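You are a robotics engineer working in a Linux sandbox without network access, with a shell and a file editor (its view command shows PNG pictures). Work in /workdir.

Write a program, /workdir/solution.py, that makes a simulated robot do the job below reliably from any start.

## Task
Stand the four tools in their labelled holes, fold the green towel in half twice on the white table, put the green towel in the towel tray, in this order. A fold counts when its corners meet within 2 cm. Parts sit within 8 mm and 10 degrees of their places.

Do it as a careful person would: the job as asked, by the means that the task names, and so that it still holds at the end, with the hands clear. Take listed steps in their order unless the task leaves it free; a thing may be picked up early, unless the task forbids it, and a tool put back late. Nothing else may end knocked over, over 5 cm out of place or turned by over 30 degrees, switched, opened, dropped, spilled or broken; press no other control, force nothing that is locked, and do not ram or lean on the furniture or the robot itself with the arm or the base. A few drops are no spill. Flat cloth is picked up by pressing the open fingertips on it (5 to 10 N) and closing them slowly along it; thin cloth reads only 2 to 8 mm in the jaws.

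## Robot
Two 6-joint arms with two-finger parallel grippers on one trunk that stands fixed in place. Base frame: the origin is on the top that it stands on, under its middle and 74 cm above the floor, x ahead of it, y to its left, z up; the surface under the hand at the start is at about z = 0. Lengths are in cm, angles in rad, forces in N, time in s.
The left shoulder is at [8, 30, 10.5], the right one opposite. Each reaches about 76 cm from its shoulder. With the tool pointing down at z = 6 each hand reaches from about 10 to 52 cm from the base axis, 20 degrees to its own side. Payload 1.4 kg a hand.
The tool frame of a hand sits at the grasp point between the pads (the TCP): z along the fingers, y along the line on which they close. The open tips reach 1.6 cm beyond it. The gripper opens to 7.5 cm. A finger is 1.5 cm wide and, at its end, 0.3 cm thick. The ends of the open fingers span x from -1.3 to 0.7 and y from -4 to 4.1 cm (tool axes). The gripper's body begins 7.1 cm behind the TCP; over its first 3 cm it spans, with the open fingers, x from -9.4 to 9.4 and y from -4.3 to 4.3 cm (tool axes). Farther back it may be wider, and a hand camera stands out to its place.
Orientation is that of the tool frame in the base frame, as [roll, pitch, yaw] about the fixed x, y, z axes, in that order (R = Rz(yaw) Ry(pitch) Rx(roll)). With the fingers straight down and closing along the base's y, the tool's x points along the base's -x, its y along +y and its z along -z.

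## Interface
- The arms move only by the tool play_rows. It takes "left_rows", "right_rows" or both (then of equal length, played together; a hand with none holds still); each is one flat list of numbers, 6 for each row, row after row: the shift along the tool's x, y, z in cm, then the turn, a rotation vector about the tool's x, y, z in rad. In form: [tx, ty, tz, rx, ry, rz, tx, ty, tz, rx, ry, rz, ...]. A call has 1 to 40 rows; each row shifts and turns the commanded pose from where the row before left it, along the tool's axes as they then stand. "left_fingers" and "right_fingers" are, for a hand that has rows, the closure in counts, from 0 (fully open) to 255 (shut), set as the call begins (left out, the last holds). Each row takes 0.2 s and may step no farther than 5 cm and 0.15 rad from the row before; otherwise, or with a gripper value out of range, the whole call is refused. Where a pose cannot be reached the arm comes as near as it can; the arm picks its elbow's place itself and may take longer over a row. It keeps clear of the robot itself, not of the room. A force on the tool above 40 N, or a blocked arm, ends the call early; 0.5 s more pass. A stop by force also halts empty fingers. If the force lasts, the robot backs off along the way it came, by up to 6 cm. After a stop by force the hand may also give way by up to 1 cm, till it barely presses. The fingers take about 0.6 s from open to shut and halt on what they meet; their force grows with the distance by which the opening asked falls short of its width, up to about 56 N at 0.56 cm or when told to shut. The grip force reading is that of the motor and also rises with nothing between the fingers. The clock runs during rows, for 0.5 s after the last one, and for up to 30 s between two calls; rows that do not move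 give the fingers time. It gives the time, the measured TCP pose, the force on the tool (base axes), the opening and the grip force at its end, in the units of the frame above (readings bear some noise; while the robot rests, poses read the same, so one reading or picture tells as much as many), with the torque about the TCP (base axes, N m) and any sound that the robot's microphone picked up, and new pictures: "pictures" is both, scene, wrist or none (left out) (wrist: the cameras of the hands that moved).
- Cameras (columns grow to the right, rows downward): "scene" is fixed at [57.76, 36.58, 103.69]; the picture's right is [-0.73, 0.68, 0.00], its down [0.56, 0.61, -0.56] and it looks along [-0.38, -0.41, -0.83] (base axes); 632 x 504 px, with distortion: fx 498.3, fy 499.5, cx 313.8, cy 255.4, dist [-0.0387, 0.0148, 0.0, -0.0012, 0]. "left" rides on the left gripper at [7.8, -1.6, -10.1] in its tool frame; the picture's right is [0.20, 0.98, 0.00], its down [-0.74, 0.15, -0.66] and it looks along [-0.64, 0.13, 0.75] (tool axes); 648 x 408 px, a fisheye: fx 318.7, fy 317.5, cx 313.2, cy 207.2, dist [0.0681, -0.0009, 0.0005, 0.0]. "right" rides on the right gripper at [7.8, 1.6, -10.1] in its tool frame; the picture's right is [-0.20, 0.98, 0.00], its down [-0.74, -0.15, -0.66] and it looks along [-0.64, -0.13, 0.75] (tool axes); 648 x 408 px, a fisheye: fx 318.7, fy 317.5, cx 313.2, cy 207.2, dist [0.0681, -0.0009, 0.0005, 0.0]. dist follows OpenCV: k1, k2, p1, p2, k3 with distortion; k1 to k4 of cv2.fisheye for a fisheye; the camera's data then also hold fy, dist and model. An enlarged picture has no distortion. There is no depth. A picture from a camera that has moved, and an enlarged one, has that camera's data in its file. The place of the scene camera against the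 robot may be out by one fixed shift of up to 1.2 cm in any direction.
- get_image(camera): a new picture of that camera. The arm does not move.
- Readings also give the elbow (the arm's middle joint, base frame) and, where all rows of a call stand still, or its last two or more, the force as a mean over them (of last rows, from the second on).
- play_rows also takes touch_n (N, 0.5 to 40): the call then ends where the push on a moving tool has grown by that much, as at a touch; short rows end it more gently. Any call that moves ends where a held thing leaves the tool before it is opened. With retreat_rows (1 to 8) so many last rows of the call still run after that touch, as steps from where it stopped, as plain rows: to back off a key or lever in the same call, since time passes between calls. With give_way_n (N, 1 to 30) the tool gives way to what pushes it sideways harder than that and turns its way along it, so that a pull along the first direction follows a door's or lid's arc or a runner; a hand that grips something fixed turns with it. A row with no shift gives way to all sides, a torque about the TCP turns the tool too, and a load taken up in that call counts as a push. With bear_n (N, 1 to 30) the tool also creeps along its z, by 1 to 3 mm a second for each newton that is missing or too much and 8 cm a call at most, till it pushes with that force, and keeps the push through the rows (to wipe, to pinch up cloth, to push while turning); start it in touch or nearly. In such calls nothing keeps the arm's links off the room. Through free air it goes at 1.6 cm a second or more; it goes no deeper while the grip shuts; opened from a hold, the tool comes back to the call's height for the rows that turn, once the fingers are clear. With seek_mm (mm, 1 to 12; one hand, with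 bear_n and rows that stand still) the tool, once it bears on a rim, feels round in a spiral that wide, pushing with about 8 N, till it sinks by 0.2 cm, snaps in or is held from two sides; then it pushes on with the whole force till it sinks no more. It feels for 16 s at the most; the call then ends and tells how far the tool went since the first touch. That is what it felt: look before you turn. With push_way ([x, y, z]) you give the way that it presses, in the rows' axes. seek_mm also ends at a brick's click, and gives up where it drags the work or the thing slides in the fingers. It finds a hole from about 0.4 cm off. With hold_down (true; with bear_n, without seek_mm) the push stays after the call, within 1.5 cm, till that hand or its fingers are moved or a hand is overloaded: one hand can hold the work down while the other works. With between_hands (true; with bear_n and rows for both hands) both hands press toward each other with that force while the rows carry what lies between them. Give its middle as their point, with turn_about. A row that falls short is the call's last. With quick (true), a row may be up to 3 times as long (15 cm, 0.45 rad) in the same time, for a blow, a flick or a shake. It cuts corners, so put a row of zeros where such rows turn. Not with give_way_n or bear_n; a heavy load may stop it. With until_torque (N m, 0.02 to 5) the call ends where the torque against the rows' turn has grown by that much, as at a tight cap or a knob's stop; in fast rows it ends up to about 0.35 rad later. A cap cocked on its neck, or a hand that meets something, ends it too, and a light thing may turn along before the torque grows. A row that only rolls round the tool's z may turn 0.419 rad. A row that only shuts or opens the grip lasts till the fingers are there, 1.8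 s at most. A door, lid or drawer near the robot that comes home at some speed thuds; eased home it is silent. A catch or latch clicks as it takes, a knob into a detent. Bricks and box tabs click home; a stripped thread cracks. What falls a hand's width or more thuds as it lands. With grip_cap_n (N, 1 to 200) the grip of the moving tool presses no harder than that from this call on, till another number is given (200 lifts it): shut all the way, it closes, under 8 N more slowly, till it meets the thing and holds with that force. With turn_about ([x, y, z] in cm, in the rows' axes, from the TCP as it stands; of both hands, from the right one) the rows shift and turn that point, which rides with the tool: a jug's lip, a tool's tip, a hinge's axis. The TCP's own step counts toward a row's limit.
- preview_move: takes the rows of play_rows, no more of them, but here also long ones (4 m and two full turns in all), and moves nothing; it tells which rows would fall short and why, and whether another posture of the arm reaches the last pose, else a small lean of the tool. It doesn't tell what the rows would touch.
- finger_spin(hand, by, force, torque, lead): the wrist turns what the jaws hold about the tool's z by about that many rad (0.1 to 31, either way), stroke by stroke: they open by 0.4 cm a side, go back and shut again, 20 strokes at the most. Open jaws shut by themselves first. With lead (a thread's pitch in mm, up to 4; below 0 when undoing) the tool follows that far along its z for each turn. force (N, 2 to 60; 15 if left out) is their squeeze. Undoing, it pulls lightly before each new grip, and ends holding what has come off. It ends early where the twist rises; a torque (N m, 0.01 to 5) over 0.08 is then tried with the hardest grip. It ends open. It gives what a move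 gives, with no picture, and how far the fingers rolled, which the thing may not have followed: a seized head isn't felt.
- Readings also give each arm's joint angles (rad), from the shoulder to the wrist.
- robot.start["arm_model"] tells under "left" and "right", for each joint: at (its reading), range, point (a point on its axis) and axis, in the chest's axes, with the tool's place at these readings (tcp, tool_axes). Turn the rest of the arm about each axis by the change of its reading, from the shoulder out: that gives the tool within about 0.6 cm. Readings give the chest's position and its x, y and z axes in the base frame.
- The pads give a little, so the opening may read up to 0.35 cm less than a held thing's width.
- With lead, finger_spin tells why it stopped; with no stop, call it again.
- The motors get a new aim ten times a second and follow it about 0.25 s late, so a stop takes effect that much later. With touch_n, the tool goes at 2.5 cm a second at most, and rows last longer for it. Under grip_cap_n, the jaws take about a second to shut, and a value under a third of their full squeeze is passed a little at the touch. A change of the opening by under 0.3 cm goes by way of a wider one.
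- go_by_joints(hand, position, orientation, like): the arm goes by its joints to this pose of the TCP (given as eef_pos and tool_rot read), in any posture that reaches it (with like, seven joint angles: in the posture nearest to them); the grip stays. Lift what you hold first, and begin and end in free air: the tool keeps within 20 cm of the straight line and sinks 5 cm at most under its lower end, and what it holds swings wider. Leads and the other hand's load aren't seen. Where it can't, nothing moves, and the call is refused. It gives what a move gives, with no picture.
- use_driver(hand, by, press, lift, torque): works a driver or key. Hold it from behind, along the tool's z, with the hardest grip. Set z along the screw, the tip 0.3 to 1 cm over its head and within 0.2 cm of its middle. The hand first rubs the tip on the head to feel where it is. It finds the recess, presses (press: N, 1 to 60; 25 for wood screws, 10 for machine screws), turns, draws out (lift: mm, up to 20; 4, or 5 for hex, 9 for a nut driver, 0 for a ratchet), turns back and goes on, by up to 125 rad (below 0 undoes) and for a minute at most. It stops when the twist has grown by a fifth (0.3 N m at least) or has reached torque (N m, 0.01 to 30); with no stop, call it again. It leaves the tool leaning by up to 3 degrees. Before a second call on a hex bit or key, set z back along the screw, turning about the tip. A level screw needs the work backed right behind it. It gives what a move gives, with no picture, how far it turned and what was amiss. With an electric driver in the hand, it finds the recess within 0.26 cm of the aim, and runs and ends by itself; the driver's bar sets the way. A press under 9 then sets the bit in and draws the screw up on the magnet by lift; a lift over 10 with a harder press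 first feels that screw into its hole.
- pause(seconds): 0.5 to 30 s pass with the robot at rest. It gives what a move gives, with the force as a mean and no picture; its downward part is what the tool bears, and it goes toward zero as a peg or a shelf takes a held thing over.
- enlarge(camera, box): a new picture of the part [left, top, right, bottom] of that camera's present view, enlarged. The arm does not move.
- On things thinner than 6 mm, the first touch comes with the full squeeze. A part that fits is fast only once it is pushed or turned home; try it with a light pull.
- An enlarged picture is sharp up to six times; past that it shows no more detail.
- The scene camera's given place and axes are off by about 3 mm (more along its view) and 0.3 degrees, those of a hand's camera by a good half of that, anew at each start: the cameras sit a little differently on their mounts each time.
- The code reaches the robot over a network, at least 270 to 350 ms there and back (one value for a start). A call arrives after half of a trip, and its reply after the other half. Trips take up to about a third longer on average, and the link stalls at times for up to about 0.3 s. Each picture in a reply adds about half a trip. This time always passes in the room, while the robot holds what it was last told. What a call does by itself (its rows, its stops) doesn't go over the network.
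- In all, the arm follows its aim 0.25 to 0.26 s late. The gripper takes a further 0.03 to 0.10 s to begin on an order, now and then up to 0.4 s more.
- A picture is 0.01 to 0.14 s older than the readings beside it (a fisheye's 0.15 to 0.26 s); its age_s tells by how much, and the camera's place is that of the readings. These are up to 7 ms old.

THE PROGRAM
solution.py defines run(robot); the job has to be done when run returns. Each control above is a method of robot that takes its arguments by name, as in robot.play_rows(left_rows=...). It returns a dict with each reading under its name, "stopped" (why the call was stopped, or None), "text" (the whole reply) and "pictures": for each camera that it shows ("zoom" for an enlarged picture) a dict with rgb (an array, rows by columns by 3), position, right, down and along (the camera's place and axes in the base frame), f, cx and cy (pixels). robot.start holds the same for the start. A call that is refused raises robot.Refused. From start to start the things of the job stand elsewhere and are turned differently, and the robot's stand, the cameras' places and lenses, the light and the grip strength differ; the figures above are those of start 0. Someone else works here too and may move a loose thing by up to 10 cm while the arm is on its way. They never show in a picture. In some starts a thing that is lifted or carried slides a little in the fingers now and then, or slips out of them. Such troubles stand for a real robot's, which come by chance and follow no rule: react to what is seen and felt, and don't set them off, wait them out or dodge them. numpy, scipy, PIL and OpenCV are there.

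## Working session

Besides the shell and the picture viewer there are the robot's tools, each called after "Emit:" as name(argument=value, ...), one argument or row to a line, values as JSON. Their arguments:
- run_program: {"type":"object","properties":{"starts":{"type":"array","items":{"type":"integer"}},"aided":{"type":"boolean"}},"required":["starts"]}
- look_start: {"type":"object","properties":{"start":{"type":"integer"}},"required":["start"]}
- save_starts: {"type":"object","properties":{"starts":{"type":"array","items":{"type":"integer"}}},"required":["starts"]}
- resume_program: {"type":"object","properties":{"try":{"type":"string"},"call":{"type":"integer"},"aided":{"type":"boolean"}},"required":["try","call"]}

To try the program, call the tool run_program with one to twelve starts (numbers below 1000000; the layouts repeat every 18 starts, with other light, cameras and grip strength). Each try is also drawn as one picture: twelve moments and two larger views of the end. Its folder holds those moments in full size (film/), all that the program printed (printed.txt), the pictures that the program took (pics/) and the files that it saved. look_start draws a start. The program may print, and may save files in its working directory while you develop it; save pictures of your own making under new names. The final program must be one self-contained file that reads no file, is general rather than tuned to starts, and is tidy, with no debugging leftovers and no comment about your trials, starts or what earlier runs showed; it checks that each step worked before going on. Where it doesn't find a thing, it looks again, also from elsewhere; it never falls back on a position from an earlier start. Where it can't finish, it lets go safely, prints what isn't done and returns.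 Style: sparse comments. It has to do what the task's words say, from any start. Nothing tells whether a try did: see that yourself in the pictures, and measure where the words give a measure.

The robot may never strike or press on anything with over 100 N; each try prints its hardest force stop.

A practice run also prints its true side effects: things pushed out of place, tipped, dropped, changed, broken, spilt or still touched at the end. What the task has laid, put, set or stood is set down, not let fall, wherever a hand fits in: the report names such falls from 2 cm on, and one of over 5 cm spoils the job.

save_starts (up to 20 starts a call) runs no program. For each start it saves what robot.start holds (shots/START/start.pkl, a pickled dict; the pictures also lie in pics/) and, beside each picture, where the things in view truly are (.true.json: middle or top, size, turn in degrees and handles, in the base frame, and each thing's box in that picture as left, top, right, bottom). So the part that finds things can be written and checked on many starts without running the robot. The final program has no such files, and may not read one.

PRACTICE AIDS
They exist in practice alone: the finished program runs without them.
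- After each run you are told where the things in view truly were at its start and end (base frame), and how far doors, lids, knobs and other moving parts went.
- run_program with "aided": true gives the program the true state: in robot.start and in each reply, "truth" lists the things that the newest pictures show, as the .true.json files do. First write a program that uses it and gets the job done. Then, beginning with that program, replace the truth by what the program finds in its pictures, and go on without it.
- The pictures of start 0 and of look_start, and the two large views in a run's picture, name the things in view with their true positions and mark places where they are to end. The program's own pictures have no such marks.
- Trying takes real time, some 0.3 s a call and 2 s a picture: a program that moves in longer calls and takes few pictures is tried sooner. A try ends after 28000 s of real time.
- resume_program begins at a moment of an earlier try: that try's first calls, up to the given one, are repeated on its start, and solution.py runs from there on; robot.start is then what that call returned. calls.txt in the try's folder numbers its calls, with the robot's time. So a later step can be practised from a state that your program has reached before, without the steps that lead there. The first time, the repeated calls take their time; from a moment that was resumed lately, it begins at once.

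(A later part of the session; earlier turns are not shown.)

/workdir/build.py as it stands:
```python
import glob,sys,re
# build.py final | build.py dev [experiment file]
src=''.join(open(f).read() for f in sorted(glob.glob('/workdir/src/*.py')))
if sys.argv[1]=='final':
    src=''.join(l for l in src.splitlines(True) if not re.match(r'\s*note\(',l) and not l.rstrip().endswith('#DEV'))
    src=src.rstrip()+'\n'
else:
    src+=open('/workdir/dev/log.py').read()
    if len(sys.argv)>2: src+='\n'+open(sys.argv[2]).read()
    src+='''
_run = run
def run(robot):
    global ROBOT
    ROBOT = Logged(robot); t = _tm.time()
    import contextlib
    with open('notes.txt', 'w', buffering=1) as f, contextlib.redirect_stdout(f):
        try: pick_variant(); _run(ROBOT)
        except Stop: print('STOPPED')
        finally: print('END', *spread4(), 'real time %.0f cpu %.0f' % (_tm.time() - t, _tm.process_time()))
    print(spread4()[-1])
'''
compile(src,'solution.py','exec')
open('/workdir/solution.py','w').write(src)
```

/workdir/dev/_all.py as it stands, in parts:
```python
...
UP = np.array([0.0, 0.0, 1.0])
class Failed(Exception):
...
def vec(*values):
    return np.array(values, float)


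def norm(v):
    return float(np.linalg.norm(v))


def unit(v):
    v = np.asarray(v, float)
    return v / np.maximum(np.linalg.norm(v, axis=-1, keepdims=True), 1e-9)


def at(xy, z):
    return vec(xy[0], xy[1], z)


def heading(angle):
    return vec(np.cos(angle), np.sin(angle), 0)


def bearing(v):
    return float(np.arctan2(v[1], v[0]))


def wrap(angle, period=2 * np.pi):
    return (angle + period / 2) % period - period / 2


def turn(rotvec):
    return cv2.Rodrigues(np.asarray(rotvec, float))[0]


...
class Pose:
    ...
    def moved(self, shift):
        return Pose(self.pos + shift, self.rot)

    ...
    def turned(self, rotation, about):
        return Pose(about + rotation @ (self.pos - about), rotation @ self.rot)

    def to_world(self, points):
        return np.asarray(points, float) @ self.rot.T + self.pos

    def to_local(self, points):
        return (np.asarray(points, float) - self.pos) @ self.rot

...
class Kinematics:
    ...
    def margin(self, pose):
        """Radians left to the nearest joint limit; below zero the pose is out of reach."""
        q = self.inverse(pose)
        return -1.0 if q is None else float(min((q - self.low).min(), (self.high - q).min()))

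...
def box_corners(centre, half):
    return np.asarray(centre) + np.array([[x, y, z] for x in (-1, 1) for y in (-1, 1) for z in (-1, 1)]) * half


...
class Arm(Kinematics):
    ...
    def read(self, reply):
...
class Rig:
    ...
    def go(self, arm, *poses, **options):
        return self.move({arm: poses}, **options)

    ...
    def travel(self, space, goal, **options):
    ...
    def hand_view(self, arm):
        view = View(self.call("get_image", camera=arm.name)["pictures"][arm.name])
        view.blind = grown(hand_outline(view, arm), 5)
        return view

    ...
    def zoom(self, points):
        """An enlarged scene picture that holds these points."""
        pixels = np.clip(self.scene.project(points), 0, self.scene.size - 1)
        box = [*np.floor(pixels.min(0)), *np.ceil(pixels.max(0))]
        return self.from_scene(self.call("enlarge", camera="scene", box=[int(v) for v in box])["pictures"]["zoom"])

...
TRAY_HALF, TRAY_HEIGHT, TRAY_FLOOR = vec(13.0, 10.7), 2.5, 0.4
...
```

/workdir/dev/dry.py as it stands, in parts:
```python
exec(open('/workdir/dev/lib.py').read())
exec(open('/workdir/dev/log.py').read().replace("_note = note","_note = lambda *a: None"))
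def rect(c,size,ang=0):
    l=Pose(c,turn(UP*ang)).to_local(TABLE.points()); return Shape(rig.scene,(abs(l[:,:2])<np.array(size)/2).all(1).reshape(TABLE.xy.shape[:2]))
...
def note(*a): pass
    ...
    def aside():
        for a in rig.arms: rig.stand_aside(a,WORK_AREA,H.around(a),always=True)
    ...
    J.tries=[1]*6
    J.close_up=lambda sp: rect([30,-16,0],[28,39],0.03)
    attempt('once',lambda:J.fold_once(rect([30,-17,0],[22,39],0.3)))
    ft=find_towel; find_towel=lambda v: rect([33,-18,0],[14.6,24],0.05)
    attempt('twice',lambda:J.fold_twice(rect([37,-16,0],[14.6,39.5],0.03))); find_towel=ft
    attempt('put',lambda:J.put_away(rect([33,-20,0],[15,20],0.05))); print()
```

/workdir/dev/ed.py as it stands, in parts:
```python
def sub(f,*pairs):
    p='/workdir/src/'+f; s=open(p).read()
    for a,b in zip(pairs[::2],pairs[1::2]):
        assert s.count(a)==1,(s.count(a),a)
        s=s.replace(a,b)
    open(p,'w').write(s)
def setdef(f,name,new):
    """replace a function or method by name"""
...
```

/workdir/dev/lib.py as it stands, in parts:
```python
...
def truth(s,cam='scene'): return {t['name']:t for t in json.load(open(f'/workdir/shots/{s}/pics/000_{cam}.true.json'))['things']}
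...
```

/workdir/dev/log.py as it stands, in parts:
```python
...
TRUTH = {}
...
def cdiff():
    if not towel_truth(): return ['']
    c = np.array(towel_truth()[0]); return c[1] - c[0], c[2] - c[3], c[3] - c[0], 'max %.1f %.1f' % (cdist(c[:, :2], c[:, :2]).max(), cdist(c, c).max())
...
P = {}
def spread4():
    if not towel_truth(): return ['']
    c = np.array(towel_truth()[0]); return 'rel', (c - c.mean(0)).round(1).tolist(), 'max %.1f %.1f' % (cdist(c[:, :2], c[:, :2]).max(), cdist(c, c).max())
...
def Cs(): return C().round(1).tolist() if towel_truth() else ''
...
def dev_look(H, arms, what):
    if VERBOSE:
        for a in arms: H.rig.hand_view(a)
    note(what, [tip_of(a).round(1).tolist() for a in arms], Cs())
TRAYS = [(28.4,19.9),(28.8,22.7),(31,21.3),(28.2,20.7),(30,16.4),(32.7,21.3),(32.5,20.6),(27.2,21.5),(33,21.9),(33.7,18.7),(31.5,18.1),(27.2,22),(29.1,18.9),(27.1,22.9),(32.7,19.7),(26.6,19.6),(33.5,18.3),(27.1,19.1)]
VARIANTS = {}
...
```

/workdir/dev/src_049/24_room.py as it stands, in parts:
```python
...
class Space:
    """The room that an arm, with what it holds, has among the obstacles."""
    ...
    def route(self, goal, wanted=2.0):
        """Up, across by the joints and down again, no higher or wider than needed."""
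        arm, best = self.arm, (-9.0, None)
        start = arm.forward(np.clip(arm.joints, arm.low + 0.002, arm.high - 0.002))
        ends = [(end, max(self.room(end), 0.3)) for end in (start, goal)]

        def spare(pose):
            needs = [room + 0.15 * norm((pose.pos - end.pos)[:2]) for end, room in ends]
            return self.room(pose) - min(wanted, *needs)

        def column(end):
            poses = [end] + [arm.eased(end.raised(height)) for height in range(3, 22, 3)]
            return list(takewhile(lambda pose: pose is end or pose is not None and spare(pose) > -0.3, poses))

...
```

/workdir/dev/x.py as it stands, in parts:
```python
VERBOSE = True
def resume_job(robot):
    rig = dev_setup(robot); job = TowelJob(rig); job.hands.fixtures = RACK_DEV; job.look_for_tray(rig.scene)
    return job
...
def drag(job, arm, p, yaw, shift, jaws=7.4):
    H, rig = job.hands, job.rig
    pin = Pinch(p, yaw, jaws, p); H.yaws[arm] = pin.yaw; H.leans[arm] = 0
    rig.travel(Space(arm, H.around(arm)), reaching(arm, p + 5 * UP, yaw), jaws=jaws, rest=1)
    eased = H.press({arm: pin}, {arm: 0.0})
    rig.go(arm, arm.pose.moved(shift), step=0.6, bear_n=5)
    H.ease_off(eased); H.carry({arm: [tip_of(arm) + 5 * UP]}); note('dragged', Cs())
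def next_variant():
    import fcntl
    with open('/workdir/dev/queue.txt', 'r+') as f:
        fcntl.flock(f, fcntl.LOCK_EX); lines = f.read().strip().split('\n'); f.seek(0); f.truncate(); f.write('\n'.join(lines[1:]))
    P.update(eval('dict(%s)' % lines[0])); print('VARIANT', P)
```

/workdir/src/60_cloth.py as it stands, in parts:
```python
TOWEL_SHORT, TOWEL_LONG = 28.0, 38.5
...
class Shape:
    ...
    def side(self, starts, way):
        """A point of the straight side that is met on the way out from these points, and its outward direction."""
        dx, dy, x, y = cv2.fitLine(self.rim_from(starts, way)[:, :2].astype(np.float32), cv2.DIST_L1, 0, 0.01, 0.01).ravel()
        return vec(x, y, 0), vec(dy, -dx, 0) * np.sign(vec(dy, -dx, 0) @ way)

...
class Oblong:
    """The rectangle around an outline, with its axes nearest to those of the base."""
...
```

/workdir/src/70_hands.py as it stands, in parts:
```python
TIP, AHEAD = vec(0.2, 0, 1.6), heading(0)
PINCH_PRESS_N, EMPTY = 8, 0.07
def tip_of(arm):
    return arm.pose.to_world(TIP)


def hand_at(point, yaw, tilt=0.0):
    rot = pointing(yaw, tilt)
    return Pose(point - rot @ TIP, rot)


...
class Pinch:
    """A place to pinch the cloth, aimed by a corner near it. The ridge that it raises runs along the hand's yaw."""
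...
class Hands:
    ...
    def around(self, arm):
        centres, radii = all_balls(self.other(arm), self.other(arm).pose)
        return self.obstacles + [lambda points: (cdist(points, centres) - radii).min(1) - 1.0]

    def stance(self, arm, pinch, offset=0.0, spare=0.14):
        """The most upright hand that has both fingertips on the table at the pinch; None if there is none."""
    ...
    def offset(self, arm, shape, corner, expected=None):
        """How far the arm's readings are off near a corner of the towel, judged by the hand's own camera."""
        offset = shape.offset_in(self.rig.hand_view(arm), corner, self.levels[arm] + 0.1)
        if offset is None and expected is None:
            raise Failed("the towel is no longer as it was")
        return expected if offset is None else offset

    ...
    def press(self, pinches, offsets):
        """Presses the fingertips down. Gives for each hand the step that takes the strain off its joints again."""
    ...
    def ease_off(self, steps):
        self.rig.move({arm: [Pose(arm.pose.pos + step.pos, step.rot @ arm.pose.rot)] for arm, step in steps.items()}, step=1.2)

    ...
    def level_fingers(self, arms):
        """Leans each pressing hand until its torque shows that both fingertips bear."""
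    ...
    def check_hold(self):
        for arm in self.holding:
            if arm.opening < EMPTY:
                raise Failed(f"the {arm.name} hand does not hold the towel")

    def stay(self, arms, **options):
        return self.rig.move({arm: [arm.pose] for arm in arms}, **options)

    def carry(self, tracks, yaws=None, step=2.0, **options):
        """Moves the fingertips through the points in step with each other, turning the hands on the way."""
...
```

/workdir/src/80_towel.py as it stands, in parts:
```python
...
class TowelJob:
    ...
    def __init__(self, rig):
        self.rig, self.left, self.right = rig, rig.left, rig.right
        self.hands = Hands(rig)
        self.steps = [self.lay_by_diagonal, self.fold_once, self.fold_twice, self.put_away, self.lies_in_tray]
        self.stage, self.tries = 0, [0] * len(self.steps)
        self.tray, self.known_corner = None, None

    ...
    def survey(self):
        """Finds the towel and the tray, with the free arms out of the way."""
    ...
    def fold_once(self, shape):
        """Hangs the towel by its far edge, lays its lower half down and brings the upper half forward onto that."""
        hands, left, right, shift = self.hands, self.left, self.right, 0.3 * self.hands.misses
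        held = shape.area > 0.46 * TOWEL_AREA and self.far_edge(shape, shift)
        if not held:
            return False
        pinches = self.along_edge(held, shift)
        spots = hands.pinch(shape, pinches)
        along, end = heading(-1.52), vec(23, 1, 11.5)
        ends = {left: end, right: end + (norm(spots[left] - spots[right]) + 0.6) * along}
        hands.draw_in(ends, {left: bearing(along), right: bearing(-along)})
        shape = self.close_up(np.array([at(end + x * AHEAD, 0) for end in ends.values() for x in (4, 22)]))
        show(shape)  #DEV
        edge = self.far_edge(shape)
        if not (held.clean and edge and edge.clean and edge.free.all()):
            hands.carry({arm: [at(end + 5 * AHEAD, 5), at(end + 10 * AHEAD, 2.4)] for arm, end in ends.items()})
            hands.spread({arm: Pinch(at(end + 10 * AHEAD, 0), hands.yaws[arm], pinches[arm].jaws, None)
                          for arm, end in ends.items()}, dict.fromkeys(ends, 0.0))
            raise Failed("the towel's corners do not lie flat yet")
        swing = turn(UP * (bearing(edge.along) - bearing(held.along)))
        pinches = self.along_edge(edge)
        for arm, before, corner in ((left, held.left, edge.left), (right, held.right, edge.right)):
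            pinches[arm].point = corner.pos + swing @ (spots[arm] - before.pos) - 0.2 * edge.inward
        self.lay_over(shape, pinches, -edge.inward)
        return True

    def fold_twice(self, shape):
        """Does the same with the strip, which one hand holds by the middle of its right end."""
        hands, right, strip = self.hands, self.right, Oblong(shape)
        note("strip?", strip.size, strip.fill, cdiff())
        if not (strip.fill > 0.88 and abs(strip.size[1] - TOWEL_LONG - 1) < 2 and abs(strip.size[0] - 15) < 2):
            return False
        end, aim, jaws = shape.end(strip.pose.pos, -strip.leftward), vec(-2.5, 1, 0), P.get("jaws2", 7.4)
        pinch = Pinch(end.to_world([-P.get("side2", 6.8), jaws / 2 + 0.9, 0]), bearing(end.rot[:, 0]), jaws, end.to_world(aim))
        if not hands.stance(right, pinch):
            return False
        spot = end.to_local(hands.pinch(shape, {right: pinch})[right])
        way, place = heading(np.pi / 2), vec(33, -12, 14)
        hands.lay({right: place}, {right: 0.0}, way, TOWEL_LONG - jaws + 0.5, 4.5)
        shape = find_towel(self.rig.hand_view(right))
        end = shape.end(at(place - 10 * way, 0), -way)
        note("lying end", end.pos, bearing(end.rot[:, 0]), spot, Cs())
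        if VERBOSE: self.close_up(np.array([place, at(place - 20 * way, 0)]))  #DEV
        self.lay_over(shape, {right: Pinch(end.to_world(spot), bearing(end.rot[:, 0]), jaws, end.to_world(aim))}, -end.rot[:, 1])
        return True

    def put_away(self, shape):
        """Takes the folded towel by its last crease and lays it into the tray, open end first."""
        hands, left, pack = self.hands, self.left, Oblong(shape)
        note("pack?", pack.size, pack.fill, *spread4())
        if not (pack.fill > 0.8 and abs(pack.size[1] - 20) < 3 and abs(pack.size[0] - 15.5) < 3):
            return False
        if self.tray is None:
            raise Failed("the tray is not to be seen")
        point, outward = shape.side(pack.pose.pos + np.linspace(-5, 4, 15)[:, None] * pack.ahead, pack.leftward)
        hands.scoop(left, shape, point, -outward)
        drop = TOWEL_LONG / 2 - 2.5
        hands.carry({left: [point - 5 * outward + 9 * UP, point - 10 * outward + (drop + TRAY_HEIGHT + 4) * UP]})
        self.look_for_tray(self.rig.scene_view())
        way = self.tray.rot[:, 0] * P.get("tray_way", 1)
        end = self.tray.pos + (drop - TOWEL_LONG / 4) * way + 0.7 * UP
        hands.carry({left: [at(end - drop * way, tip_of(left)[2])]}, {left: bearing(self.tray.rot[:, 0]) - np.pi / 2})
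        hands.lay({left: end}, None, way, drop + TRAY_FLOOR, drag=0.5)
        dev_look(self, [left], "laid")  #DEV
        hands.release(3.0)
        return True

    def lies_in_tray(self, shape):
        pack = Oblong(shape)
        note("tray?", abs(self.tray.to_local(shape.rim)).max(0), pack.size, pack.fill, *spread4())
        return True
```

View /workdir/v/m.png

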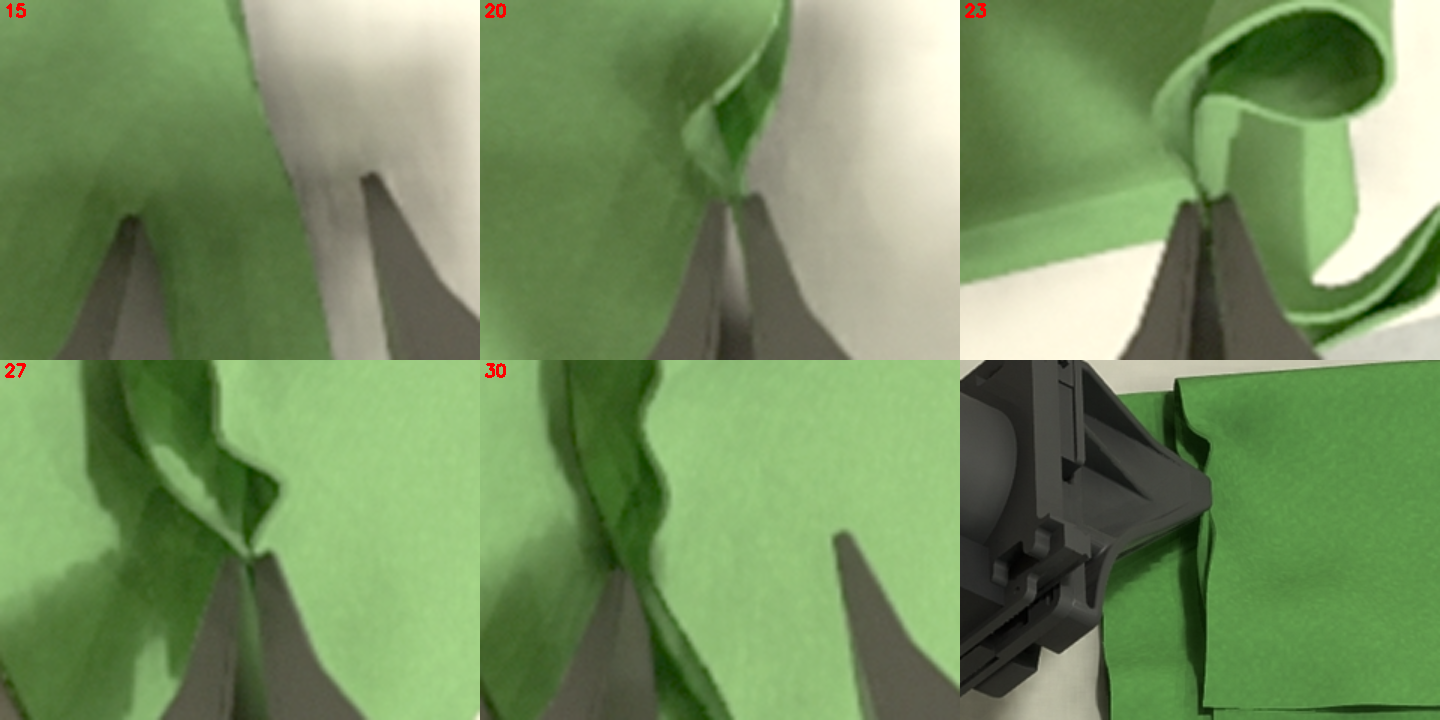

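```bash
cd /workdir && cp -r src dev/src_050 && cat > /tmp/p.py <<'EOF'
exec(open('/workdir/dev/ed.py').read())
sub('24_room.py','''        arm, best = self.arm, (-9.0, None)
''','''        arm, best = self.arm, (-9.0, None)
        if goal is None or arm.margin(goal) < 0:
            raise Failed(f"out of the {arm.name} hand's reach")
''')
setdef('70_hands.py','scoop','')
setdef('70_hands.py','reaching','''
def reaching(arm, point, yaw, lean=0.0):
    """The hand with its fingertips at the point, tipped outward as far as it has to be; None if out of reach."""
    outward = bearing(point - arm.base)
    pose = hand_at(point, outward + np.clip(wrap(yaw - outward), -1.9, 1.9)).turned(turn(lean * heading(yaw)), point)
    return arm.eased(pose, 0.06, TIP, heading(yaw)) or arm.eased(pose, 0.06, TIP)
''')
setdef('70_hands.py','pinch','''
    def come_down(self, shape, pinches):
        for arm, pinch in pinches.items():
            self.yaws[arm], self.leans[arm] = pinch.yaw, 0.0
            space = Space(arm, self.around(arm), max(pinch.jaws, arm.opening))
            self.rig.travel(space, reaching(arm, pinch.point + 5 * UP, pinch.yaw), jaws=pinch.jaws, rest=1)
        return {arm: self.offset(arm, shape, pinch.corner) for arm, pinch in pinches.items()}

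    def pinch(self, shape, pinches, within=0.8):
        """Takes the cloth and tells where the fingers came down on it."""
        offsets = self.come_down(shape, pinches)
        for attempt in range(3):
            eased = self.press(pinches, offsets)
            self.level_fingers(pinches)
            self.levels.update({arm: np.clip(tip_of(arm)[2] - 0.1, -1.2, 1.2) for arm in pinches})
            errors = {arm: at(tip_of(arm) - self.offset(arm, shape, pinch.corner, offsets[arm]) - pinch.point, 0)
                      for arm, pinch in pinches.items()}
            note("down", [(arm.name, errors[arm][:2], self.levels[arm], self.leans[arm]) for arm in pinches])
            if attempt == 2 or all(norm(np.cross(errors[arm], heading(pinch.yaw))) < within for arm, pinch in pinches.items()):
                break
            self.ease_off(eased)
            offsets = {arm: offsets[arm] - errors[arm] for arm in pinches}
        self.stay(pinches, rest=3, bear_n=PINCH_PRESS_N, jaws=0, grip_cap_n=7)
        self.stay(pinches, jaws=0, grip_cap_n=200)
        self.holding |= set(pinches)
        self.ease_off(eased)
        note("gripped", [arm.opening for arm in pinches], Cs())
        self.misses = (self.misses + 1) % 4
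        self.check_hold()
        self.misses = 0
        return {arm: pinch.point + errors[arm] for arm, pinch in pinches.items()}

    def slide(self, arm, shape, pinch, goal, yaw):
        """Draws the towel over the table under the open fingertips."""
        eased = self.press({arm: pinch}, self.come_down(shape, {arm: pinch}))
        self.yaws[arm] = yaw
        self.rig.go(arm, arm.pose.turned(turn(UP * (yaw - pinch.yaw)), tip_of(arm)).moved(goal - pinch.point), step=0.7, bear_n=5)
        self.ease_off(eased)
        self.carry({arm: [tip_of(arm) + 5 * UP]})

    def swing(self, arm, stations, step=2.0, **options):
        """Moves the fingertips through the stations, each a point and the hand's lean there."""
        poses = [reaching(arm, point + self.levels[arm] * UP, self.yaws[arm], lean) for point, lean in stations]
        if not all(poses) or min(map(Space(arm, self.fixtures, arm.opening).room, poses)) < 0:
            raise Failed(f"no clear way for the {arm.name} hand")
        self.rig.go(arm, *poses, step=step, **options)
        self.check_hold()

    def set_down(self, arm, point, way, lean):
        """Puts a held edge down with the fingers pointing back at the cloth, and draws them out from under it."""
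        self.swing(arm, [(point + 2 * UP, lean), (point + 1.3 * UP, lean)], 0.7)
        self.swing(arm, [(point + 1.3 * UP, lean)])
        dev_look(self, [arm], "low")  #DEV
        self.holding = set()
        self.swing(arm, [(point + 2.0 * UP, lean)], jaws=2.4, rest=2)
        self.swing(arm, [(point + 2.5 * way + 3.0 * UP, lean), (point + 4 * way + 7 * UP, lean / 2)], 0.8)
''')
setdef('80_towel.py','fold_twice','''
    def fold_twice(self, shape):
        """Takes the strip by the very edge of its left end and turns that over onto the right end."""
        hands, right, strip = self.hands, self.right, Oblong(shape)
        note("strip?", strip.size, strip.fill, cdiff())
        if not (strip.fill > 0.88 and abs(strip.size[1] - TOWEL_LONG - 1) < 2 and abs(strip.size[0] - 15) < 2):
            return False
        near, far = (shape.end(strip.pose.pos, side * strip.leftward, -strip.ahead) for side in (1, -1))
        jaws = P.get("jaws2", 2.6)
        pinch = Pinch(near.to_world([P.get("side2", 6.2), jaws / 2 - 0.4, 0]), bearing(near.rot[:, 0]), jaws, near.to_world([2, 1, 0]))
        if not hands.stance(right, pinch):
            return False
        spot = hands.pinch(shape, {right: pinch}, 0.25)[right]
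        dev_look(hands, [right], "bit")  #DEV
        start, way = at(tip_of(right), 0), -far.rot[:, 1]
        goal = far.to_world([near.to_local(spot)[0], P.get("short2", 0.3), 0])
        hands.yaws[right] = bearing(far.rot[:, 0])
        arc = [(0.03, 3, 0), (0.25, 10, 0), (0.5, P.get("high2", 13.5), 0.1), (0.75, 10, 0.5), (0.88, 5, 0.8)]
        hands.swing(right, [(start + part * (goal - start) + height * UP, lean) for part, height, lean in arc], rest=1)
        goal += hands.offset(right, shape, far.to_world([2, 0, 0]), start - spot)
        note("over", goal, Cs())
        hands.set_down(right, goal, way, 0.8)
        return True
''')
setdef('80_towel.py','put_away','''
    def put_away(self, shape):
        """Takes the folded towel by its last crease and draws it over the rim into the tray."""
        hands, left, right, pack = self.hands, self.left, self.right, Oblong(shape)
        note("pack?", pack.size, pack.fill, *spread4())
        if not (pack.fill > 0.8 and abs(pack.size[1] - 20) < 3 and abs(pack.size[0] - 15.5) < 3):
            return False
        if self.tray is None:
            raise Failed("the tray is not to be seen")
        way = self.tray.rot[:, 0] * np.sign(self.tray.rot[1, 0])
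        yaw, jaws = bearing(way) - np.pi / 2, P.get("jaws3", 2.6)
        for attempt in range(3):
            crease = shape.end(pack.pose.pos, pack.leftward, -pack.ahead)
            pinch = Pinch(crease.to_world([7.2, jaws / 2 - 0.5, 0]), bearing(crease.rot[:, 0]), jaws, crease.to_world([2, 1, 0]))
            if hands.stance(left, pinch):
                break
            hands.slide(right, shape, Pinch(crease.to_world([7.2, 4.5, 0]), pinch.yaw + np.pi / 2, 7.4, pinch.corner),
                        self.tray.pos - (TRAY_HALF[0] + 11) * way, bearing(way))
            shape = self.survey()
            pack = Oblong(shape)
            note("slid", pack.size, pack.fill, *spread4())
        hands.pinch(shape, {left: pinch}, 0.3)
        dev_look(hands, [left], "bit")  #DEV
        start, goal = at(tip_of(left), 0), self.tray.pos + 8.5 * way + TRAY_FLOOR * UP
        hands.yaws[left], lean = yaw, -P.get("lean3", 0.6)
        hands.swing(left, [(start + 2 * way + 3 * UP, 0), (start + 4 * way + 5 * UP, lean / 2), (goal - 17 * way + 4.5 * UP, lean),
                           (goal + way + 3 * UP, lean)], 1.2)
        note("in", Cs())
        hands.set_down(left, goal + way, way, lean)
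        return True
''')
setdef('60_cloth.py','end','''
    def end(self, inside, way, across):
        """The frame at the corner of a strip that lies toward way and across; x runs along the end, y into the strip."""
        point, way = self.side(inside + np.linspace(-3, 3, 15)[:, None] * across, way)
        beside, across = self.side(point - np.linspace(1.5, 8, 15)[:, None] * way, across)
        point, way = self.side(beside - np.linspace(1.5, 12, 15)[:, None] * across, way)
        corner = np.linalg.lstsq([way, across], [point @ way, beside @ across], rcond=None)[0]
        return Pose(corner, np.c_[unit(across @ way * way - across), -way, UP])
''')
setdef('60_cloth.py','corner','')
EOF
python3 /tmp/p.py; cat dev/x.py > dev/e29.py; cat >> dev/e29.py <<'EOF'
def run(robot):
    next_variant()
    job = resume_job(robot); job.stage = P.get('stage', 2)
    while job.stage < P.get('until', 5):
        if not job.steps[job.stage](job.survey()): break
        job.stage += 1
    if job.stage < 5: job.survey()
EOF
printf "jaws2=2.6\n" > dev/queue.txt
python3 - <<'EOF'
s=open('/workdir/dev/dry.py').read()
s=s.replace("    ft=find_towel; find_towel=lambda v: rect([33,-18,0],[14.6,24],0.05)\n","").replace("; find_towel=ft","").replace("    attempt('put',lambda:J.put_away(rect([33,-20,0],[15,20],0.05)))","    J.survey=lambda:(aside(),rect(J.tray.pos-29*J.tray.rot[:,0]*np.sign(J.tray.rot[1,0]),[15,20],wrap(bearing(J.tray.rot[:,0]),np.pi/2)))[1]\n    attempt('put',lambda:J.put_away(rect([37,-25,0],[15,20],0.05)))")
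open('/workdir/dev/dry.py','w').write(s)
EOF
python3 dev/dry.py 11 4 9 13; python3 build.py dev dev/e29.py
```

```text
11 diag True 0.06 278 | 11 diag True 0.04 310 | 11 diag True 0.01 310 | 11 diag True 0.06 328 | 11 once True -0.19 305 | 11 twice True -0.16 116 | 11 put no clear way for the right hand 0.1 113 | 
4 once True -0.19 313 | 4 twice False 9 0 | Traceback (most recent call last):
  File "/workdir/dev/dry.py", line 30, in <module>
    attempt('put',lambda:J.put_away(rect([37,-25,0],[15,20],0.05))); print()
    ~~~~~~~^^^^^^^^^^^^^^^^^^^^^^^^^^^^^^^^^^^^^^^^^^^^^^^^^^^^^^^^
  File "/workdir/dev/dry.py", line 20, in attempt
    try: r=f()
           ~^^
  File "/workdir/dev/dry.py", line 30, in <lambda>
    attempt('put',lambda:J.put_away(rect([37,-25,0],[15,20],0.05))); print()
                         ~~~~~~~~~~^^^^^^^^^^^^^^^^^^^^^^^^^^^^^^^
  File "/workdir/dev/_all.py", line 1853, in put_away
    hands.slide(right, shape, Pinch(crease.to_world([7.2, 4.5, 0]), pinch.yaw + np.pi / 2, 7.4, pinch.corner),
    ~~~~~~~~~~~^^^^^^^^^^^^^^^^^^^^^^^^^^^^^^^^^^^^^^^^^^^^^^^^^^^^^^^^^^^^^^^^^^^^^^^^^^^^^^^^^^^^^^^^^^^^^^^
                self.tray.pos - (TRAY_HALF[0] + 11) * way, bearing(way))
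                ^^^^^^^^^^^^^^^^^^^^^^^^^^^^^^^^^^^^^^^^^^^^^^^^^^^^^^^^
  File "/workdir/dev/_all.py", line 1464, in slide
    self.rig.go(arm, arm.pose.turned(turn(UP * (yaw - pinch.yaw)), tip_of(arm)).moved(goal - pinch.point), step=0.7, bear_n=5)
    ~~~~~~~~~~~^^^^^^^^^^^^^^^^^^^^^^^^^^^^^^^^^^^^^^^^^^^^^^^^^^^^^^^^^^^^^^^^^^^^^^^^^^^^^^^^^^^^^^^^^^^^^^^^^^^^^^^^^^^^^^^
  File "/workdir/dev/_all.py", line 576, in go
    return self.move({arm: poses}, **options)
           ~~~~~~~~~^^^^^^^^^^^^^^^^^^^^^^^^^
  File "/workdir/dev/_all.py", line 570, in move
    reply = self.call("play_rows", **options)
  File "/workdir/dev/_all.py", line 549, in call
    reply = getattr(self.robot, control)(**arguments)
  File "<string>", line 59, in play_rows
TypeError: unsupported operand type(s) for *: 'NoneType' and 'float'
```

```bash
cd /workdir && cat > /tmp/p.py <<'EOF'
exec(open('/workdir/dev/ed.py').read())
sub('80_towel.py','way = self.tray.rot[:, 0] * np.sign(self.tray.rot[1, 0])','way = self.tray.rot[:, 1]',
'''        start, goal = at(tip_of(left), 0), self.tray.pos + 8.5 * way + TRAY_FLOOR * UP
        hands.yaws[left], lean = yaw, -P.get("lean3", 0.6)
        hands.swing(left, [(start + 2 * way + 3 * UP, 0), (start + 4 * way + 5 * UP, lean / 2), (goal - 17 * way + 4.5 * UP, lean),
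                           (goal + way + 3 * UP, lean)], 1.2)
        note("in", Cs())
        hands.set_down(left, goal + way, way, lean)
''','''        start, wall = at(tip_of(left), 0), self.tray.pos + TRAY_HALF[1] * way
        hands.yaws[left], lean = yaw, -P.get("lean3", 0.5)
        hands.swing(left, [(start + 2 * way + 3 * UP, 0), (start + 4 * way + 5 * UP, lean / 2), (wall - 18 * way + 4.5 * UP, lean)], 1.2)
        dev_look(hands, [left], "rim")  #DEV
        hands.swing(left, [(wall - 0.4 * way + 3.8 * UP, lean)], 1.2, rest=2)
        dev_look(hands, [left], "in")  #DEV
        hands.set_down(left, wall - 1.8 * way + 1.2 * UP, way, lean)
''')
sub('80_towel.py','vec(23, 1, 11.5)','vec(23, -2, 11.5)')
s=open('/workdir/dev/dry.py').read()
s=s.replace("J.tray.pos-29*J.tray.rot[:,0]*np.sign(J.tray.rot[1,0])","J.tray.pos-27*J.tray.rot[:,1]").replace("rect([30,-16,0],[28,39],0.03)","rect([30,-19,0],[28,39],0.03)").replace("rect([37,-16,0]","rect([37,-19,0]")
open('/workdir/dev/dry.py','w').write(s)
s=open('/workdir/dev/log.py').read()
s=s.replace("""        for a in arms: H.rig.hand_view(a)
    note(what""","""        for a in arms: H.rig.hand_view(a)
        if VERBOSE > 1: H.rig.zoom(box_corners(at(TRUTH['green towel']['centre'], 2), [12, 13, 2]))
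    note(what""")
open('/workdir/dev/log.py','w').write(s)
EOF
python3 /tmp/p.py; sed -i 's/(TRAY_HALF\[0\] + 11)/(TRAY_HALF[1] + 11)/' src/80_towel.py; sed -i 's/^VERBOSE = True/VERBOSE = 2/' dev/x.py dev/e29.py; python3 dev/dry.py 11 4 9 13; python3 build.py dev dev/e29.py; python3 -c "
exec(open('dev/lib.py').read())
print([round(truth(s)['tray']['yaw']) for s in range(18)], truth(0)['green towel'].keys(), truth(0)['tray'], truth(0)['towel tray'])"
```

```text
11 diag True 0.06 278 | 11 diag True 0.04 310 | 11 diag True 0.01 310 | 11 diag True 0.06 328 | 11 once True -0.16 309 | 11 twice True 0.06 115 | 11 put True 0.1 203 | 
4 once True -0.16 317 | 4 twice True 0.06 115 | 4 put True 0.16 198 | 
9 once True -0.16 318 | 9 twice True 0.06 118 | 9 put True 0.12 211 | 
13 once True -0.16 307 | 13 twice True 0.06 115 | 13 put True 0.09 206 | 
[96, 92, 87, 83, 87, 97, 94, 97, 94, 80, 83, 96, 104, 88, 108, 85, 79, 98] dict_keys(['name', 'centre', 'corners', 'top_z', 'own_corners', 'lies_open', 'box']) {'name': 'tray', 'top': [28.4, 19.9, 0.4], 'size': [20.9, 25.9], 'yaw': 96.0} {'name': 'towel tray', 'centre': [28.4, 19.9, 1.3], 'size': [21.5, 26.5, 2.5], 'yaw': 96.0, 'tilt': 0, 'foot_top_z': [0.0, 2.5], 'box': [285, 334, 416, 464]}
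```

Emit:
resume_program(
  try="050_start29",
  call=196,
  aided=true,
)

```text
start 29: the program ran to its end; ended at 552 s after 80 calls; force stops 0; side effects: none; picture: runs/056_start29/film.png
truly, at the start (base frame, cm): plate cleaner bottle middle [26.9, -33.2, 5.8], turned 92.0 degrees; bed glue tube middle [44.4, -32.7, 4.6], turned 79.0 degrees; nozzle needle tube middle [27.9, -41.3, 3.7], turned 116.0 degrees; nozzle brush middle [40.1, -43.4, 1.0], turned -89.0 degrees; green towel middle [26.6, -9.2, 1.6], its own corners [[21.3, -13.7, 0.1], [30.3, -19.5, 1.0], [28.5, 3.7, 0.1], [23.9, 1.1, 0.1]], 24% lying open; white table top [15.5, -14.0, 0.0], turned -90.0 degrees; tray top [27.2, 22.0, 0.4], turned 96.0 degrees; towel tray middle [27.2, 22.0, 1.3], turned 96.0 degrees; red motor plug middle [35.3, 43.8, 0.6], turned -180.0 degrees; blue motor plug middle [40.0, 48.8, 0.6], turned -180.0 degrees; green motor plug middle [25.9, 44.8, 0.6], turned -180.0 degrees; yellow motor plug middle [30.6, 49.8, 0.6], turned -180.0 degrees
truly, at the end (base frame, cm): plate cleaner bottle middle [15.6, -53.4, 6.2], turned 32.0 degrees; bed glue tube middle [15.6, -48.3, 5.0], turned 18.0 degrees; nozzle needle tube middle [15.6, -43.8, 4.1], turned 76.0 degrees; nozzle brush middle [15.6, -39.4, 6.9], turned -17.0 degrees; green towel middle [27.5, 22.5, 0.9], its own corners [[35.6, 14.1, 0.7], [34.7, 13.9, 0.5], [35.1, 14.4, 1.4], [36.6, 14.2, 0.7]], 26% lying open; white table top [15.5, -14.0, 0.0], turned -90.0 degrees; tray top [27.2, 22.0, 0.4], turned 96.0 degrees; towel tray middle [27.2, 22.0, 1.3], turned 96.0 degrees; green motor plug middle [25.9, 44.8, 0.6], turned -180.0 degrees; red motor plug middle [35.3,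 43.8, 0.6], turned -180.0 degrees; yellow motor plug middle [30.6, 49.8, 0.6], turned -180.0 degrees; blue motor plug middle [40.0, 48.8, 0.6], turned -180.0 degrees; wiring chart middle [-3.4, 66.0, 13.3], turned 90.0 degrees
max 1.9 1.9
```

```bash
cd /workdir; cat runs/056_start29/notes.txt | grep -v "scene\|{}" | cut -c1-200
```

```text
VARIANT {'jaws2': 2.6}
[6 417s] strip? [14.91 40.05  0.  ] 0.981 (([-0.6, -0.2,  0. ]), ([ 0.2,  0.2, -0.2]), ([ 0.4, 39.3,  0.2]), 'max 39.7 39.7')
[8 425s] match [0.7 1.4] 0.955
[16 437s] match [0.5 1.1] 0.953
[16 437s] down [('right', ([0.04, 0.37]), (0.448), (-0.026))]
[23 448s] match [0.5 1. ] 0.952
[23 448s] down [('right', ([0.12, 0.18]), (0.398), (-0.026))]
[26 454s] gripped [0.2] [[43.8, -33.6, 0.1], [43.2, -33.8, 0.1], [43.3, 5.7, 0.1], [44.2, 5.9, 0.1]]
[28 454s] bit [[37.1, 5.9, 1.6]] [[43.8, -33.6, 0.1], [43.2, -33.8, 0.1], [43.3, 5.7, 0.1], [44.2, 5.9, 0.1]]
[30 461s] match [0.6 0. ] 0.967
[30 461s] over [ 36.01 -33.98   0.  ] [[43.8, -33.6, 0.1], [43.2, -33.8, 0.1], [39.0, -23.5, 6.1], [40.0, -23.1, 5.8]]
[34 465s] low [[36.1, -34.0, 1.7]] [[44.1, -33.8, 0.3], [43.2, -33.8, 0.2], [39.4, -28.9, 4.6], [40.2, -28.7, 4.8]]
[39 473s] pack? [16.6 20.   0. ] 0.972 rel [[0.1, 0.2, -0.2], [-0.8, 0.2, -0.2], [-0.7, 0.1, 0.6], [1.2, -0.3, -0.2]] max 2.1 2.1
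[41 481s] match [0.7 1.7] 0.973
[51 504s] slid [16.49 20.33  0.  ] 0.967 rel [[0.1, -0.0, -0.2], [-0.7, -0.1, -0.2], [-0.5, 0.2, 0.6], [1.2, -0.0, -0.2]] max 1.9 1.9
[53 511s] match [ 0.3 -1.2] 0.977
[60 521s] match [ 0.  -1.1] 0.976
[60 521s] down [('left', ([ 0.23, -0.17]), (0.583), (-0.035))]
[63 527s] gripped [0.25] [[41.1, -16.4, 0.2], [40.3, -16.6, 0.1], [40.6, -16.0, 1.0], [42.2, -16.5, 0.1]]
[65 527s] bit [[30.4, -0.7, 1.8]] [[41.1, -16.4, 0.2], [40.3, -16.6, 0.1], [40.6, -16.0, 1.0], [42.2, -16.5, 0.1]]
[68 532s] rim [[28.1, 14.7, 4.7]] [[38.6, -1.3, 0.2], [37.7, -1.5, 0.1], [38.0, -0.8, 1.0], [39.6, -1.3, 0.1]]
[71 538s] in [[26.0, 32.1, 4.2]] [[35.6, 14.1, 0.7], [34.7, 13.9, 0.5], [35.1, 14.5, 1.4], [36.6, 14.2, 0.7]]
[75 542s] low [[26.1, 30.5, 3.0]] [[35.6, 14.1, 0.7], [34.7, 13.9, 0.5], [35.1, 14.4, 1.4], [36.6, 14.2, 0.7]]
[80 549s] tray? [ 8.35 11.67  0.  ] [16.66 20.36  0.  ] 0.956 rel [[0.1, -0.0, -0.1], [-0.8, -0.2, -0.3], [-0.4, 0.3, 0.6], [1.1, 0.1, -0.1]] max 1.9 1.9
END rel [[0.1, -0.0, -0.1], [-0.8, -0.2, -0.3], [-0.4, 0.3, 0.6], [1.1, 0.1, -0.1]] max 1.9 1.9 real time 218 cpu 10
```

```bash
cd /workdir; python3 dev/lm.py 4 380 56_29 27 30 33 34 39 65 71 80
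```

```text
(no output)
```

View /workdir/v/m.png

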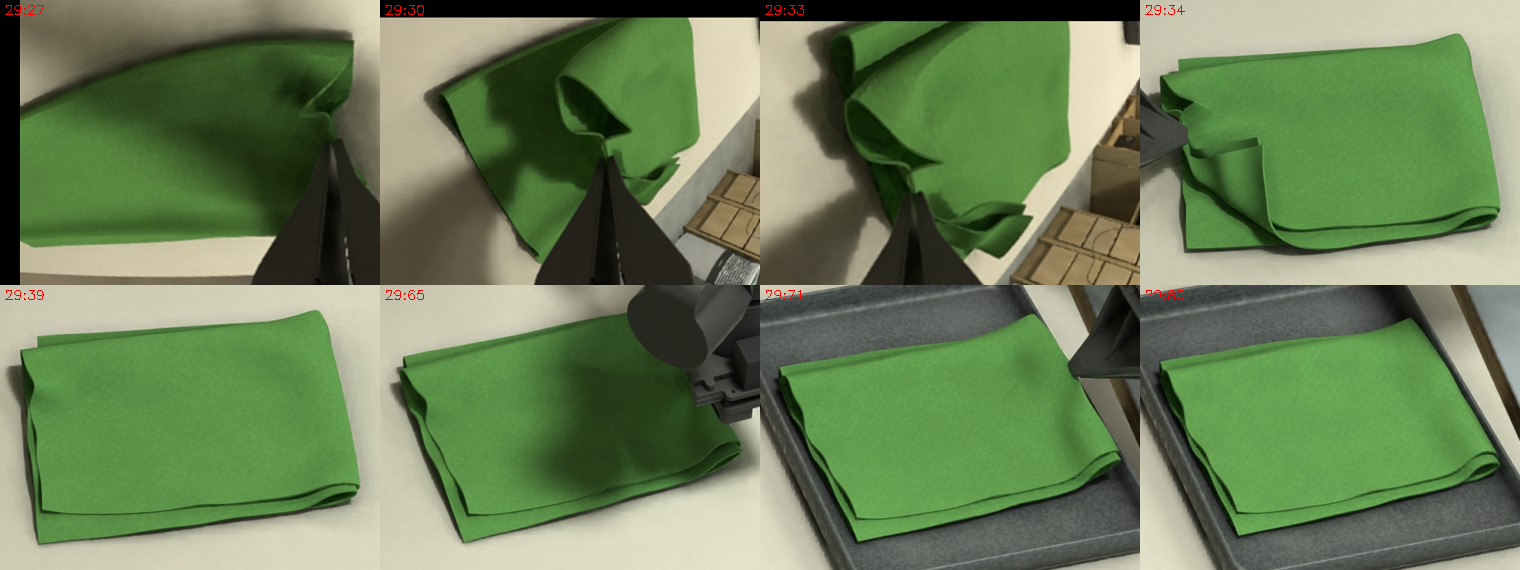

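```bash
cd /workdir && for s in 19 23 24 28 29 32 35; do echo "== $s"; awk '/== fold_twice/{exit} /== fold_once/{b=""} {b=b"\n"$0} END{print b}' runs/050_start$s/notes.txt | grep "shut\|gripped\|over 8\|over 0\|pressed\|spread\|lifted" | cut -c1-170; done
```

```text
== 19
[160 356s] shut [('left', 0.3, ([ 0.3, -0.2]), (0.539), 0.0), ('right', 0.23, ([0.35, 0.26]), (0.721), (-0.017))]
[162 359s] gripped [0.29, 0.23] [[13.6, 0.7, 0.1], [28.8, -3.3, 0.1], [32.4, -41.5, 1.1], [41.5, -26.4, 0.5]]
[169 375s] over 8 [[32.7, 3.4, 6.0], [42.2, 3.7, 0.2], [44.3, -35.3, 0.4], [34.2, -36.1, 6.4]]
[173 382s] over 0 [[40.7, 3.2, 0.7], [42.2, 3.6, 0.2], [44.8, -35.6, 0.4], [43.2, -35.7, 2.0]]
[178 388s] pressed [[40.2, 0.5, 0.6], [42.6, -33.2, 0.5]] [[41.7, 3.3, 0.4], [42.2, 3.7, 0.2], [45.0, -35.4, 0.3], [43.7, -35.2, 0.7]]
[181 391s] spread [[39.8, 0.8, 0.6], [41.8, -33.3, 0.5]] [[42.7, 3.5, 0.4], [42.8, 4.0, 0.2], [45.4, -35.5, 0.1], [44.5, -35.3, 0.2]]
[185 395s] lifted [[40.4, 0.6, 6.0], [42.4, -33.2, 6.2]] [[43.1, 3.2, 0.2], [42.8, 3.9, 0.1], [45.4, -35.4, 0.2], [44.9, -35.2, 0.4]]
== 23
[238 511s] shut [('left', 0.29, ([0.29, 0.03]), (0.430), (0.035)), ('right', 0.2, ([-0.33,  0.06]), (-0.509), (0.035))]
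[240 514s] gripped [0.2, 0.2] [[18.1, 0.6, 0.1], [29.3, -4.4, 0.1], [25.2, -35.0, 0.3], [43.5, -27.2, 0.2]]
[247 530s] over 8 [[31.5, 1.3, 6.2], [41.9, 2.6, 0.5], [43.6, -36.5, 1.0], [34.9, -33.6, 4.9]]
[251 536s] over 0 [[40.6, 2.0, 1.1], [41.9, 2.6, 0.5], [43.6, -36.5, 1.1], [42.7, -33.6, 0.7]]
[258 543s] pressed [[40.5, 0.9, 0.5], [39.9, -34.4, -0.0]] [[41.4, 2.1, 0.2], [42.2, 2.6, 0.1], [43.6, -36.4, 1.1], [43.3, -34.0, 0.4]]
[261 546s] spread [[40.9, 1.0, 0.6], [40.3, -34.5, -0.1]] [[42.5, 1.7, 0.2], [41.2, 2.7, 0.1], [43.4, -36.7, 0.8], [43.9, -34.8, 0.3]]
[265 550s] lifted [[40.7, 0.7, 5.8], [39.8, -34.3, 5.2]] [[42.6, 1.6, 0.1], [41.3, 2.7, 0.1], [43.2, -36.7, 0.8], [43.6, -35.1, 0.5]]
== 24
[181 386s] shut [('left', 0.27, ([0.07, 0.13]), (0.300), (0.0)), ('right', 0.42, ([0.46, 0.18]), (0.550), (-0.07))]
[183 388s] gripped [0.19, 0.19] [[32.5, -3.8, 0.5], [17.6, 0.8, 0.1], [45.9, -25.3, 0.9], [30.7, -39.3, 0.1]]
[190 403s] over 8 [[42.2, 5.1, 0.1], [32.0, 4.0, 5.5], [33.9, -34.1, 7.6], [43.0, -34.1, 1.3]]
[194 409s] over 0 [[42.3, 5.1, 0.4], [39.6, 4.6, 0.3], [42.1, -33.7, 3.0], [43.0, -34.1, 1.4]]
[201 417s] pressed [[39.8, 3.5, 0.3], [40.8, -33.0, 0.6]] [[42.4, 4.9, 0.6], [41.2, 4.1, 0.3], [42.0, -34.2, 0.8], [43.3, -34.2, 1.0]]
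[204 419s] spread [[39.2, 7.6, 0.4], [40.1, -36.2, 0.3]] [[41.8, 8.7, 0.1], [40.8, 8.0, 0.3], [44.5, -28.8, 0.8], [43.1, -30.0, 1.1]]
[208 424s] lifted [[39.0, 8.1, 6.2], [40.5, -36.4, 6.3]] [[41.6, 9.3, 0.1], [40.7, 8.6, 0.3], [44.5, -28.7, 0.8], [43.1, -29.9, 1.1]]
== 28
[206 449s] shut [('left', 0.25, ([-0.09, -0.29]), (0.020), (-0.035)), ('right', 0.24, ([ 0.03, -0.1 ]), (-0.106), (0.035))]
[208 452s] gripped [0.25, 0.24] [[45.0, -32.5, 0.1], [34.9, -34.0, 4.2], [33.8, 2.9, 0.2], [38.4, 5.3, 0.1]]
[215 465s] over 8 [[34.3, -36.0, 5.6], [44.3, -35.3, 0.4], [42.1, 3.8, 0.1], [32.4, 2.9, 5.7]]
[219 472s] over 0 [[42.6, -35.3, 1.2], [45.5, -34.8, 0.4], [42.1, 3.8, 0.1], [39.8, 3.6, 0.7]]
[224 478s] pressed [[39.0, 1.7, 0.2], [41.5, -33.3, 0.1]] [[43.2, -35.3, 0.3], [45.9, -34.7, 0.4], [42.4, 3.9, 0.1], [40.8, 3.6, 0.3]]
[227 485s] spread [[38.4, 1.9, 0.2], [41.8, -33.3, 0.1]] [[44.8, -35.5, 0.4], [45.8, -34.8, 0.1], [42.7, 4.1, 0.1], [41.5, 4.0, 0.4]]
[231 490s] lifted [[39.0, 1.8, 5.7], [41.5, -33.5, 5.3]] [[44.6, -35.5, 0.4], [45.8, -34.8, 0.1], [42.8, 4.0, 0.1], [41.6, 4.0, 0.5]]
== 29
[168 359s] shut [('left', 0.24, ([ 0.03, -0.1 ]), (0.522), (-0.035)), ('right', 0.22, ([0.45, 0.21]), (0.476), (-0.07))]
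[170 362s] gripped [0.25, 0.22] [[45.5, -21.2, 0.1], [29.8, -40.4, 1.9], [27.1, -3.9, 0.6], [14.6, 3.2, 0.1]]
[177 378s] over 8 [[33.7, -34.7, 5.3], [43.8, -34.5, 0.8], [43.3, 5.0, 0.1], [33.1, 4.9, 5.9]]
[181 384s] over 0 [[42.0, -34.2, 1.0], [43.8, -34.3, 0.7], [43.6, 5.3, 0.1], [41.6, 5.3, 1.2]]
[187 391s] pressed [[40.6, 1.9, 0.4], [41.5, -32.4, 0.5]] [[42.7, -34.2, 0.6], [44.0, -34.3, 0.2], [43.9, 5.1, 0.1], [42.3, 5.2, 0.2]]
[190 394s] spread [[39.8, 2.0, 0.4], [41.8, -32.5, 0.4]] [[44.3, -34.2, 0.2], [43.6, -34.2, 0.1], [44.5, 5.4, 0.1], [43.1, 5.5, 0.3]]
[194 398s] lifted [[40.6, 2.0, 6.1], [41.4, -32.5, 5.8]] [[43.9, -34.2, 0.1], [43.3, -34.4, 0.1], [44.5, 5.3, 0.1], [44.3, 5.1, 0.3]]
== 32
[265 566s] shut [('left', 0.25, ([ 0.08, -0.13]), (0.232), (0.017)), ('right', 0.33, ([0.36, 0.08]), (-0.097), (0.017))]
[267 569s] gripped [0.25, 0.19] [[38.6, 3.5, 0.1], [13.5, 2.1, 0.1], [31.0, -30.7, 2.1], [36.3, -35.6, 0.3]]
[274 583s] over 8 [[31.1, 4.0, 5.7], [41.8, 4.1, 1.9], [44.4, -34.7, 1.2], [34.0, -35.7, 6.3]]
[278 590s] over 0 [[40.1, 3.4, 0.9], [42.1, 4.3, 1.1], [44.4, -34.7, 1.2], [42.1, -35.1, 1.6]]
[284 596s] pressed [[39.9, 1.0, 0.4], [42.1, -32.7, 0.1]] [[41.1, 3.2, 0.2], [42.5, 4.3, 0.6], [44.7, -34.9, 0.3], [43.3, -34.8, 0.3]]
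[287 599s] spread [[39.5, 1.3, 0.4], [41.3, -32.9, 0.1]] [[41.9, 3.5, 0.2], [43.0, 4.5, 0.2], [45.0, -34.9, 0.5], [43.6, -35.0, 0.6]]
[291 604s] lifted [[40.1, 0.9, 5.9], [42.0, -32.7, 5.8]] [[42.5, 3.2, 0.6], [43.0, 4.4, 0.5], [44.9, -34.9, 0.6], [43.9, -34.9, 0.6]]
== 35
[158 344s] shut [('left', 0.23, ([ 0.33, -0.09]), (0.451), (0.008)), ('right', 0.28, ([0.49, 0.41]), (0.410), (-0.052))]
[160 346s] gripped [0.23, 0.18] [[16.6, 2.0, 0.1], [36.1, -4.0, 0.1], [33.0, -36.9, 1.1], [42.0, -26.3, 0.1]]
[167 362s] over 8 [[32.4, 3.6, 5.6], [42.3, 3.6, 0.1], [44.0, -35.4, 0.6], [34.9, -34.8, 6.6]]
[171 368s] over 0 [[41.2, 3.1, 0.6], [42.3, 3.6, 0.1], [44.1, -35.5, 0.7], [44.1, -34.6, 2.1]]
[176 374s] pressed [[40.9, 0.5, 0.8], [42.6, -33.6, 0.5]] [[42.5, 3.0, 0.4], [42.7, 3.5, 0.1], [44.6, -35.1, 0.1], [43.8, -34.7, 0.2]]
[179 376s] spread [[40.3, 0.7, 0.7], [41.9, -33.8, 0.4]] [[42.8, 3.6, 0.5], [43.1, 3.7, 0.1], [45.3, -35.2, 0.1], [44.5, -34.9, 0.2]]
[183 380s] lifted [[40.8, 0.6, 6.0], [42.6, -33.8, 5.8]] [[43.1, 3.3, 0.3], [43.1, 3.7, 0.1], [45.4, -35.2, 0.1], [45.2, -34.9, 0.3]]
```

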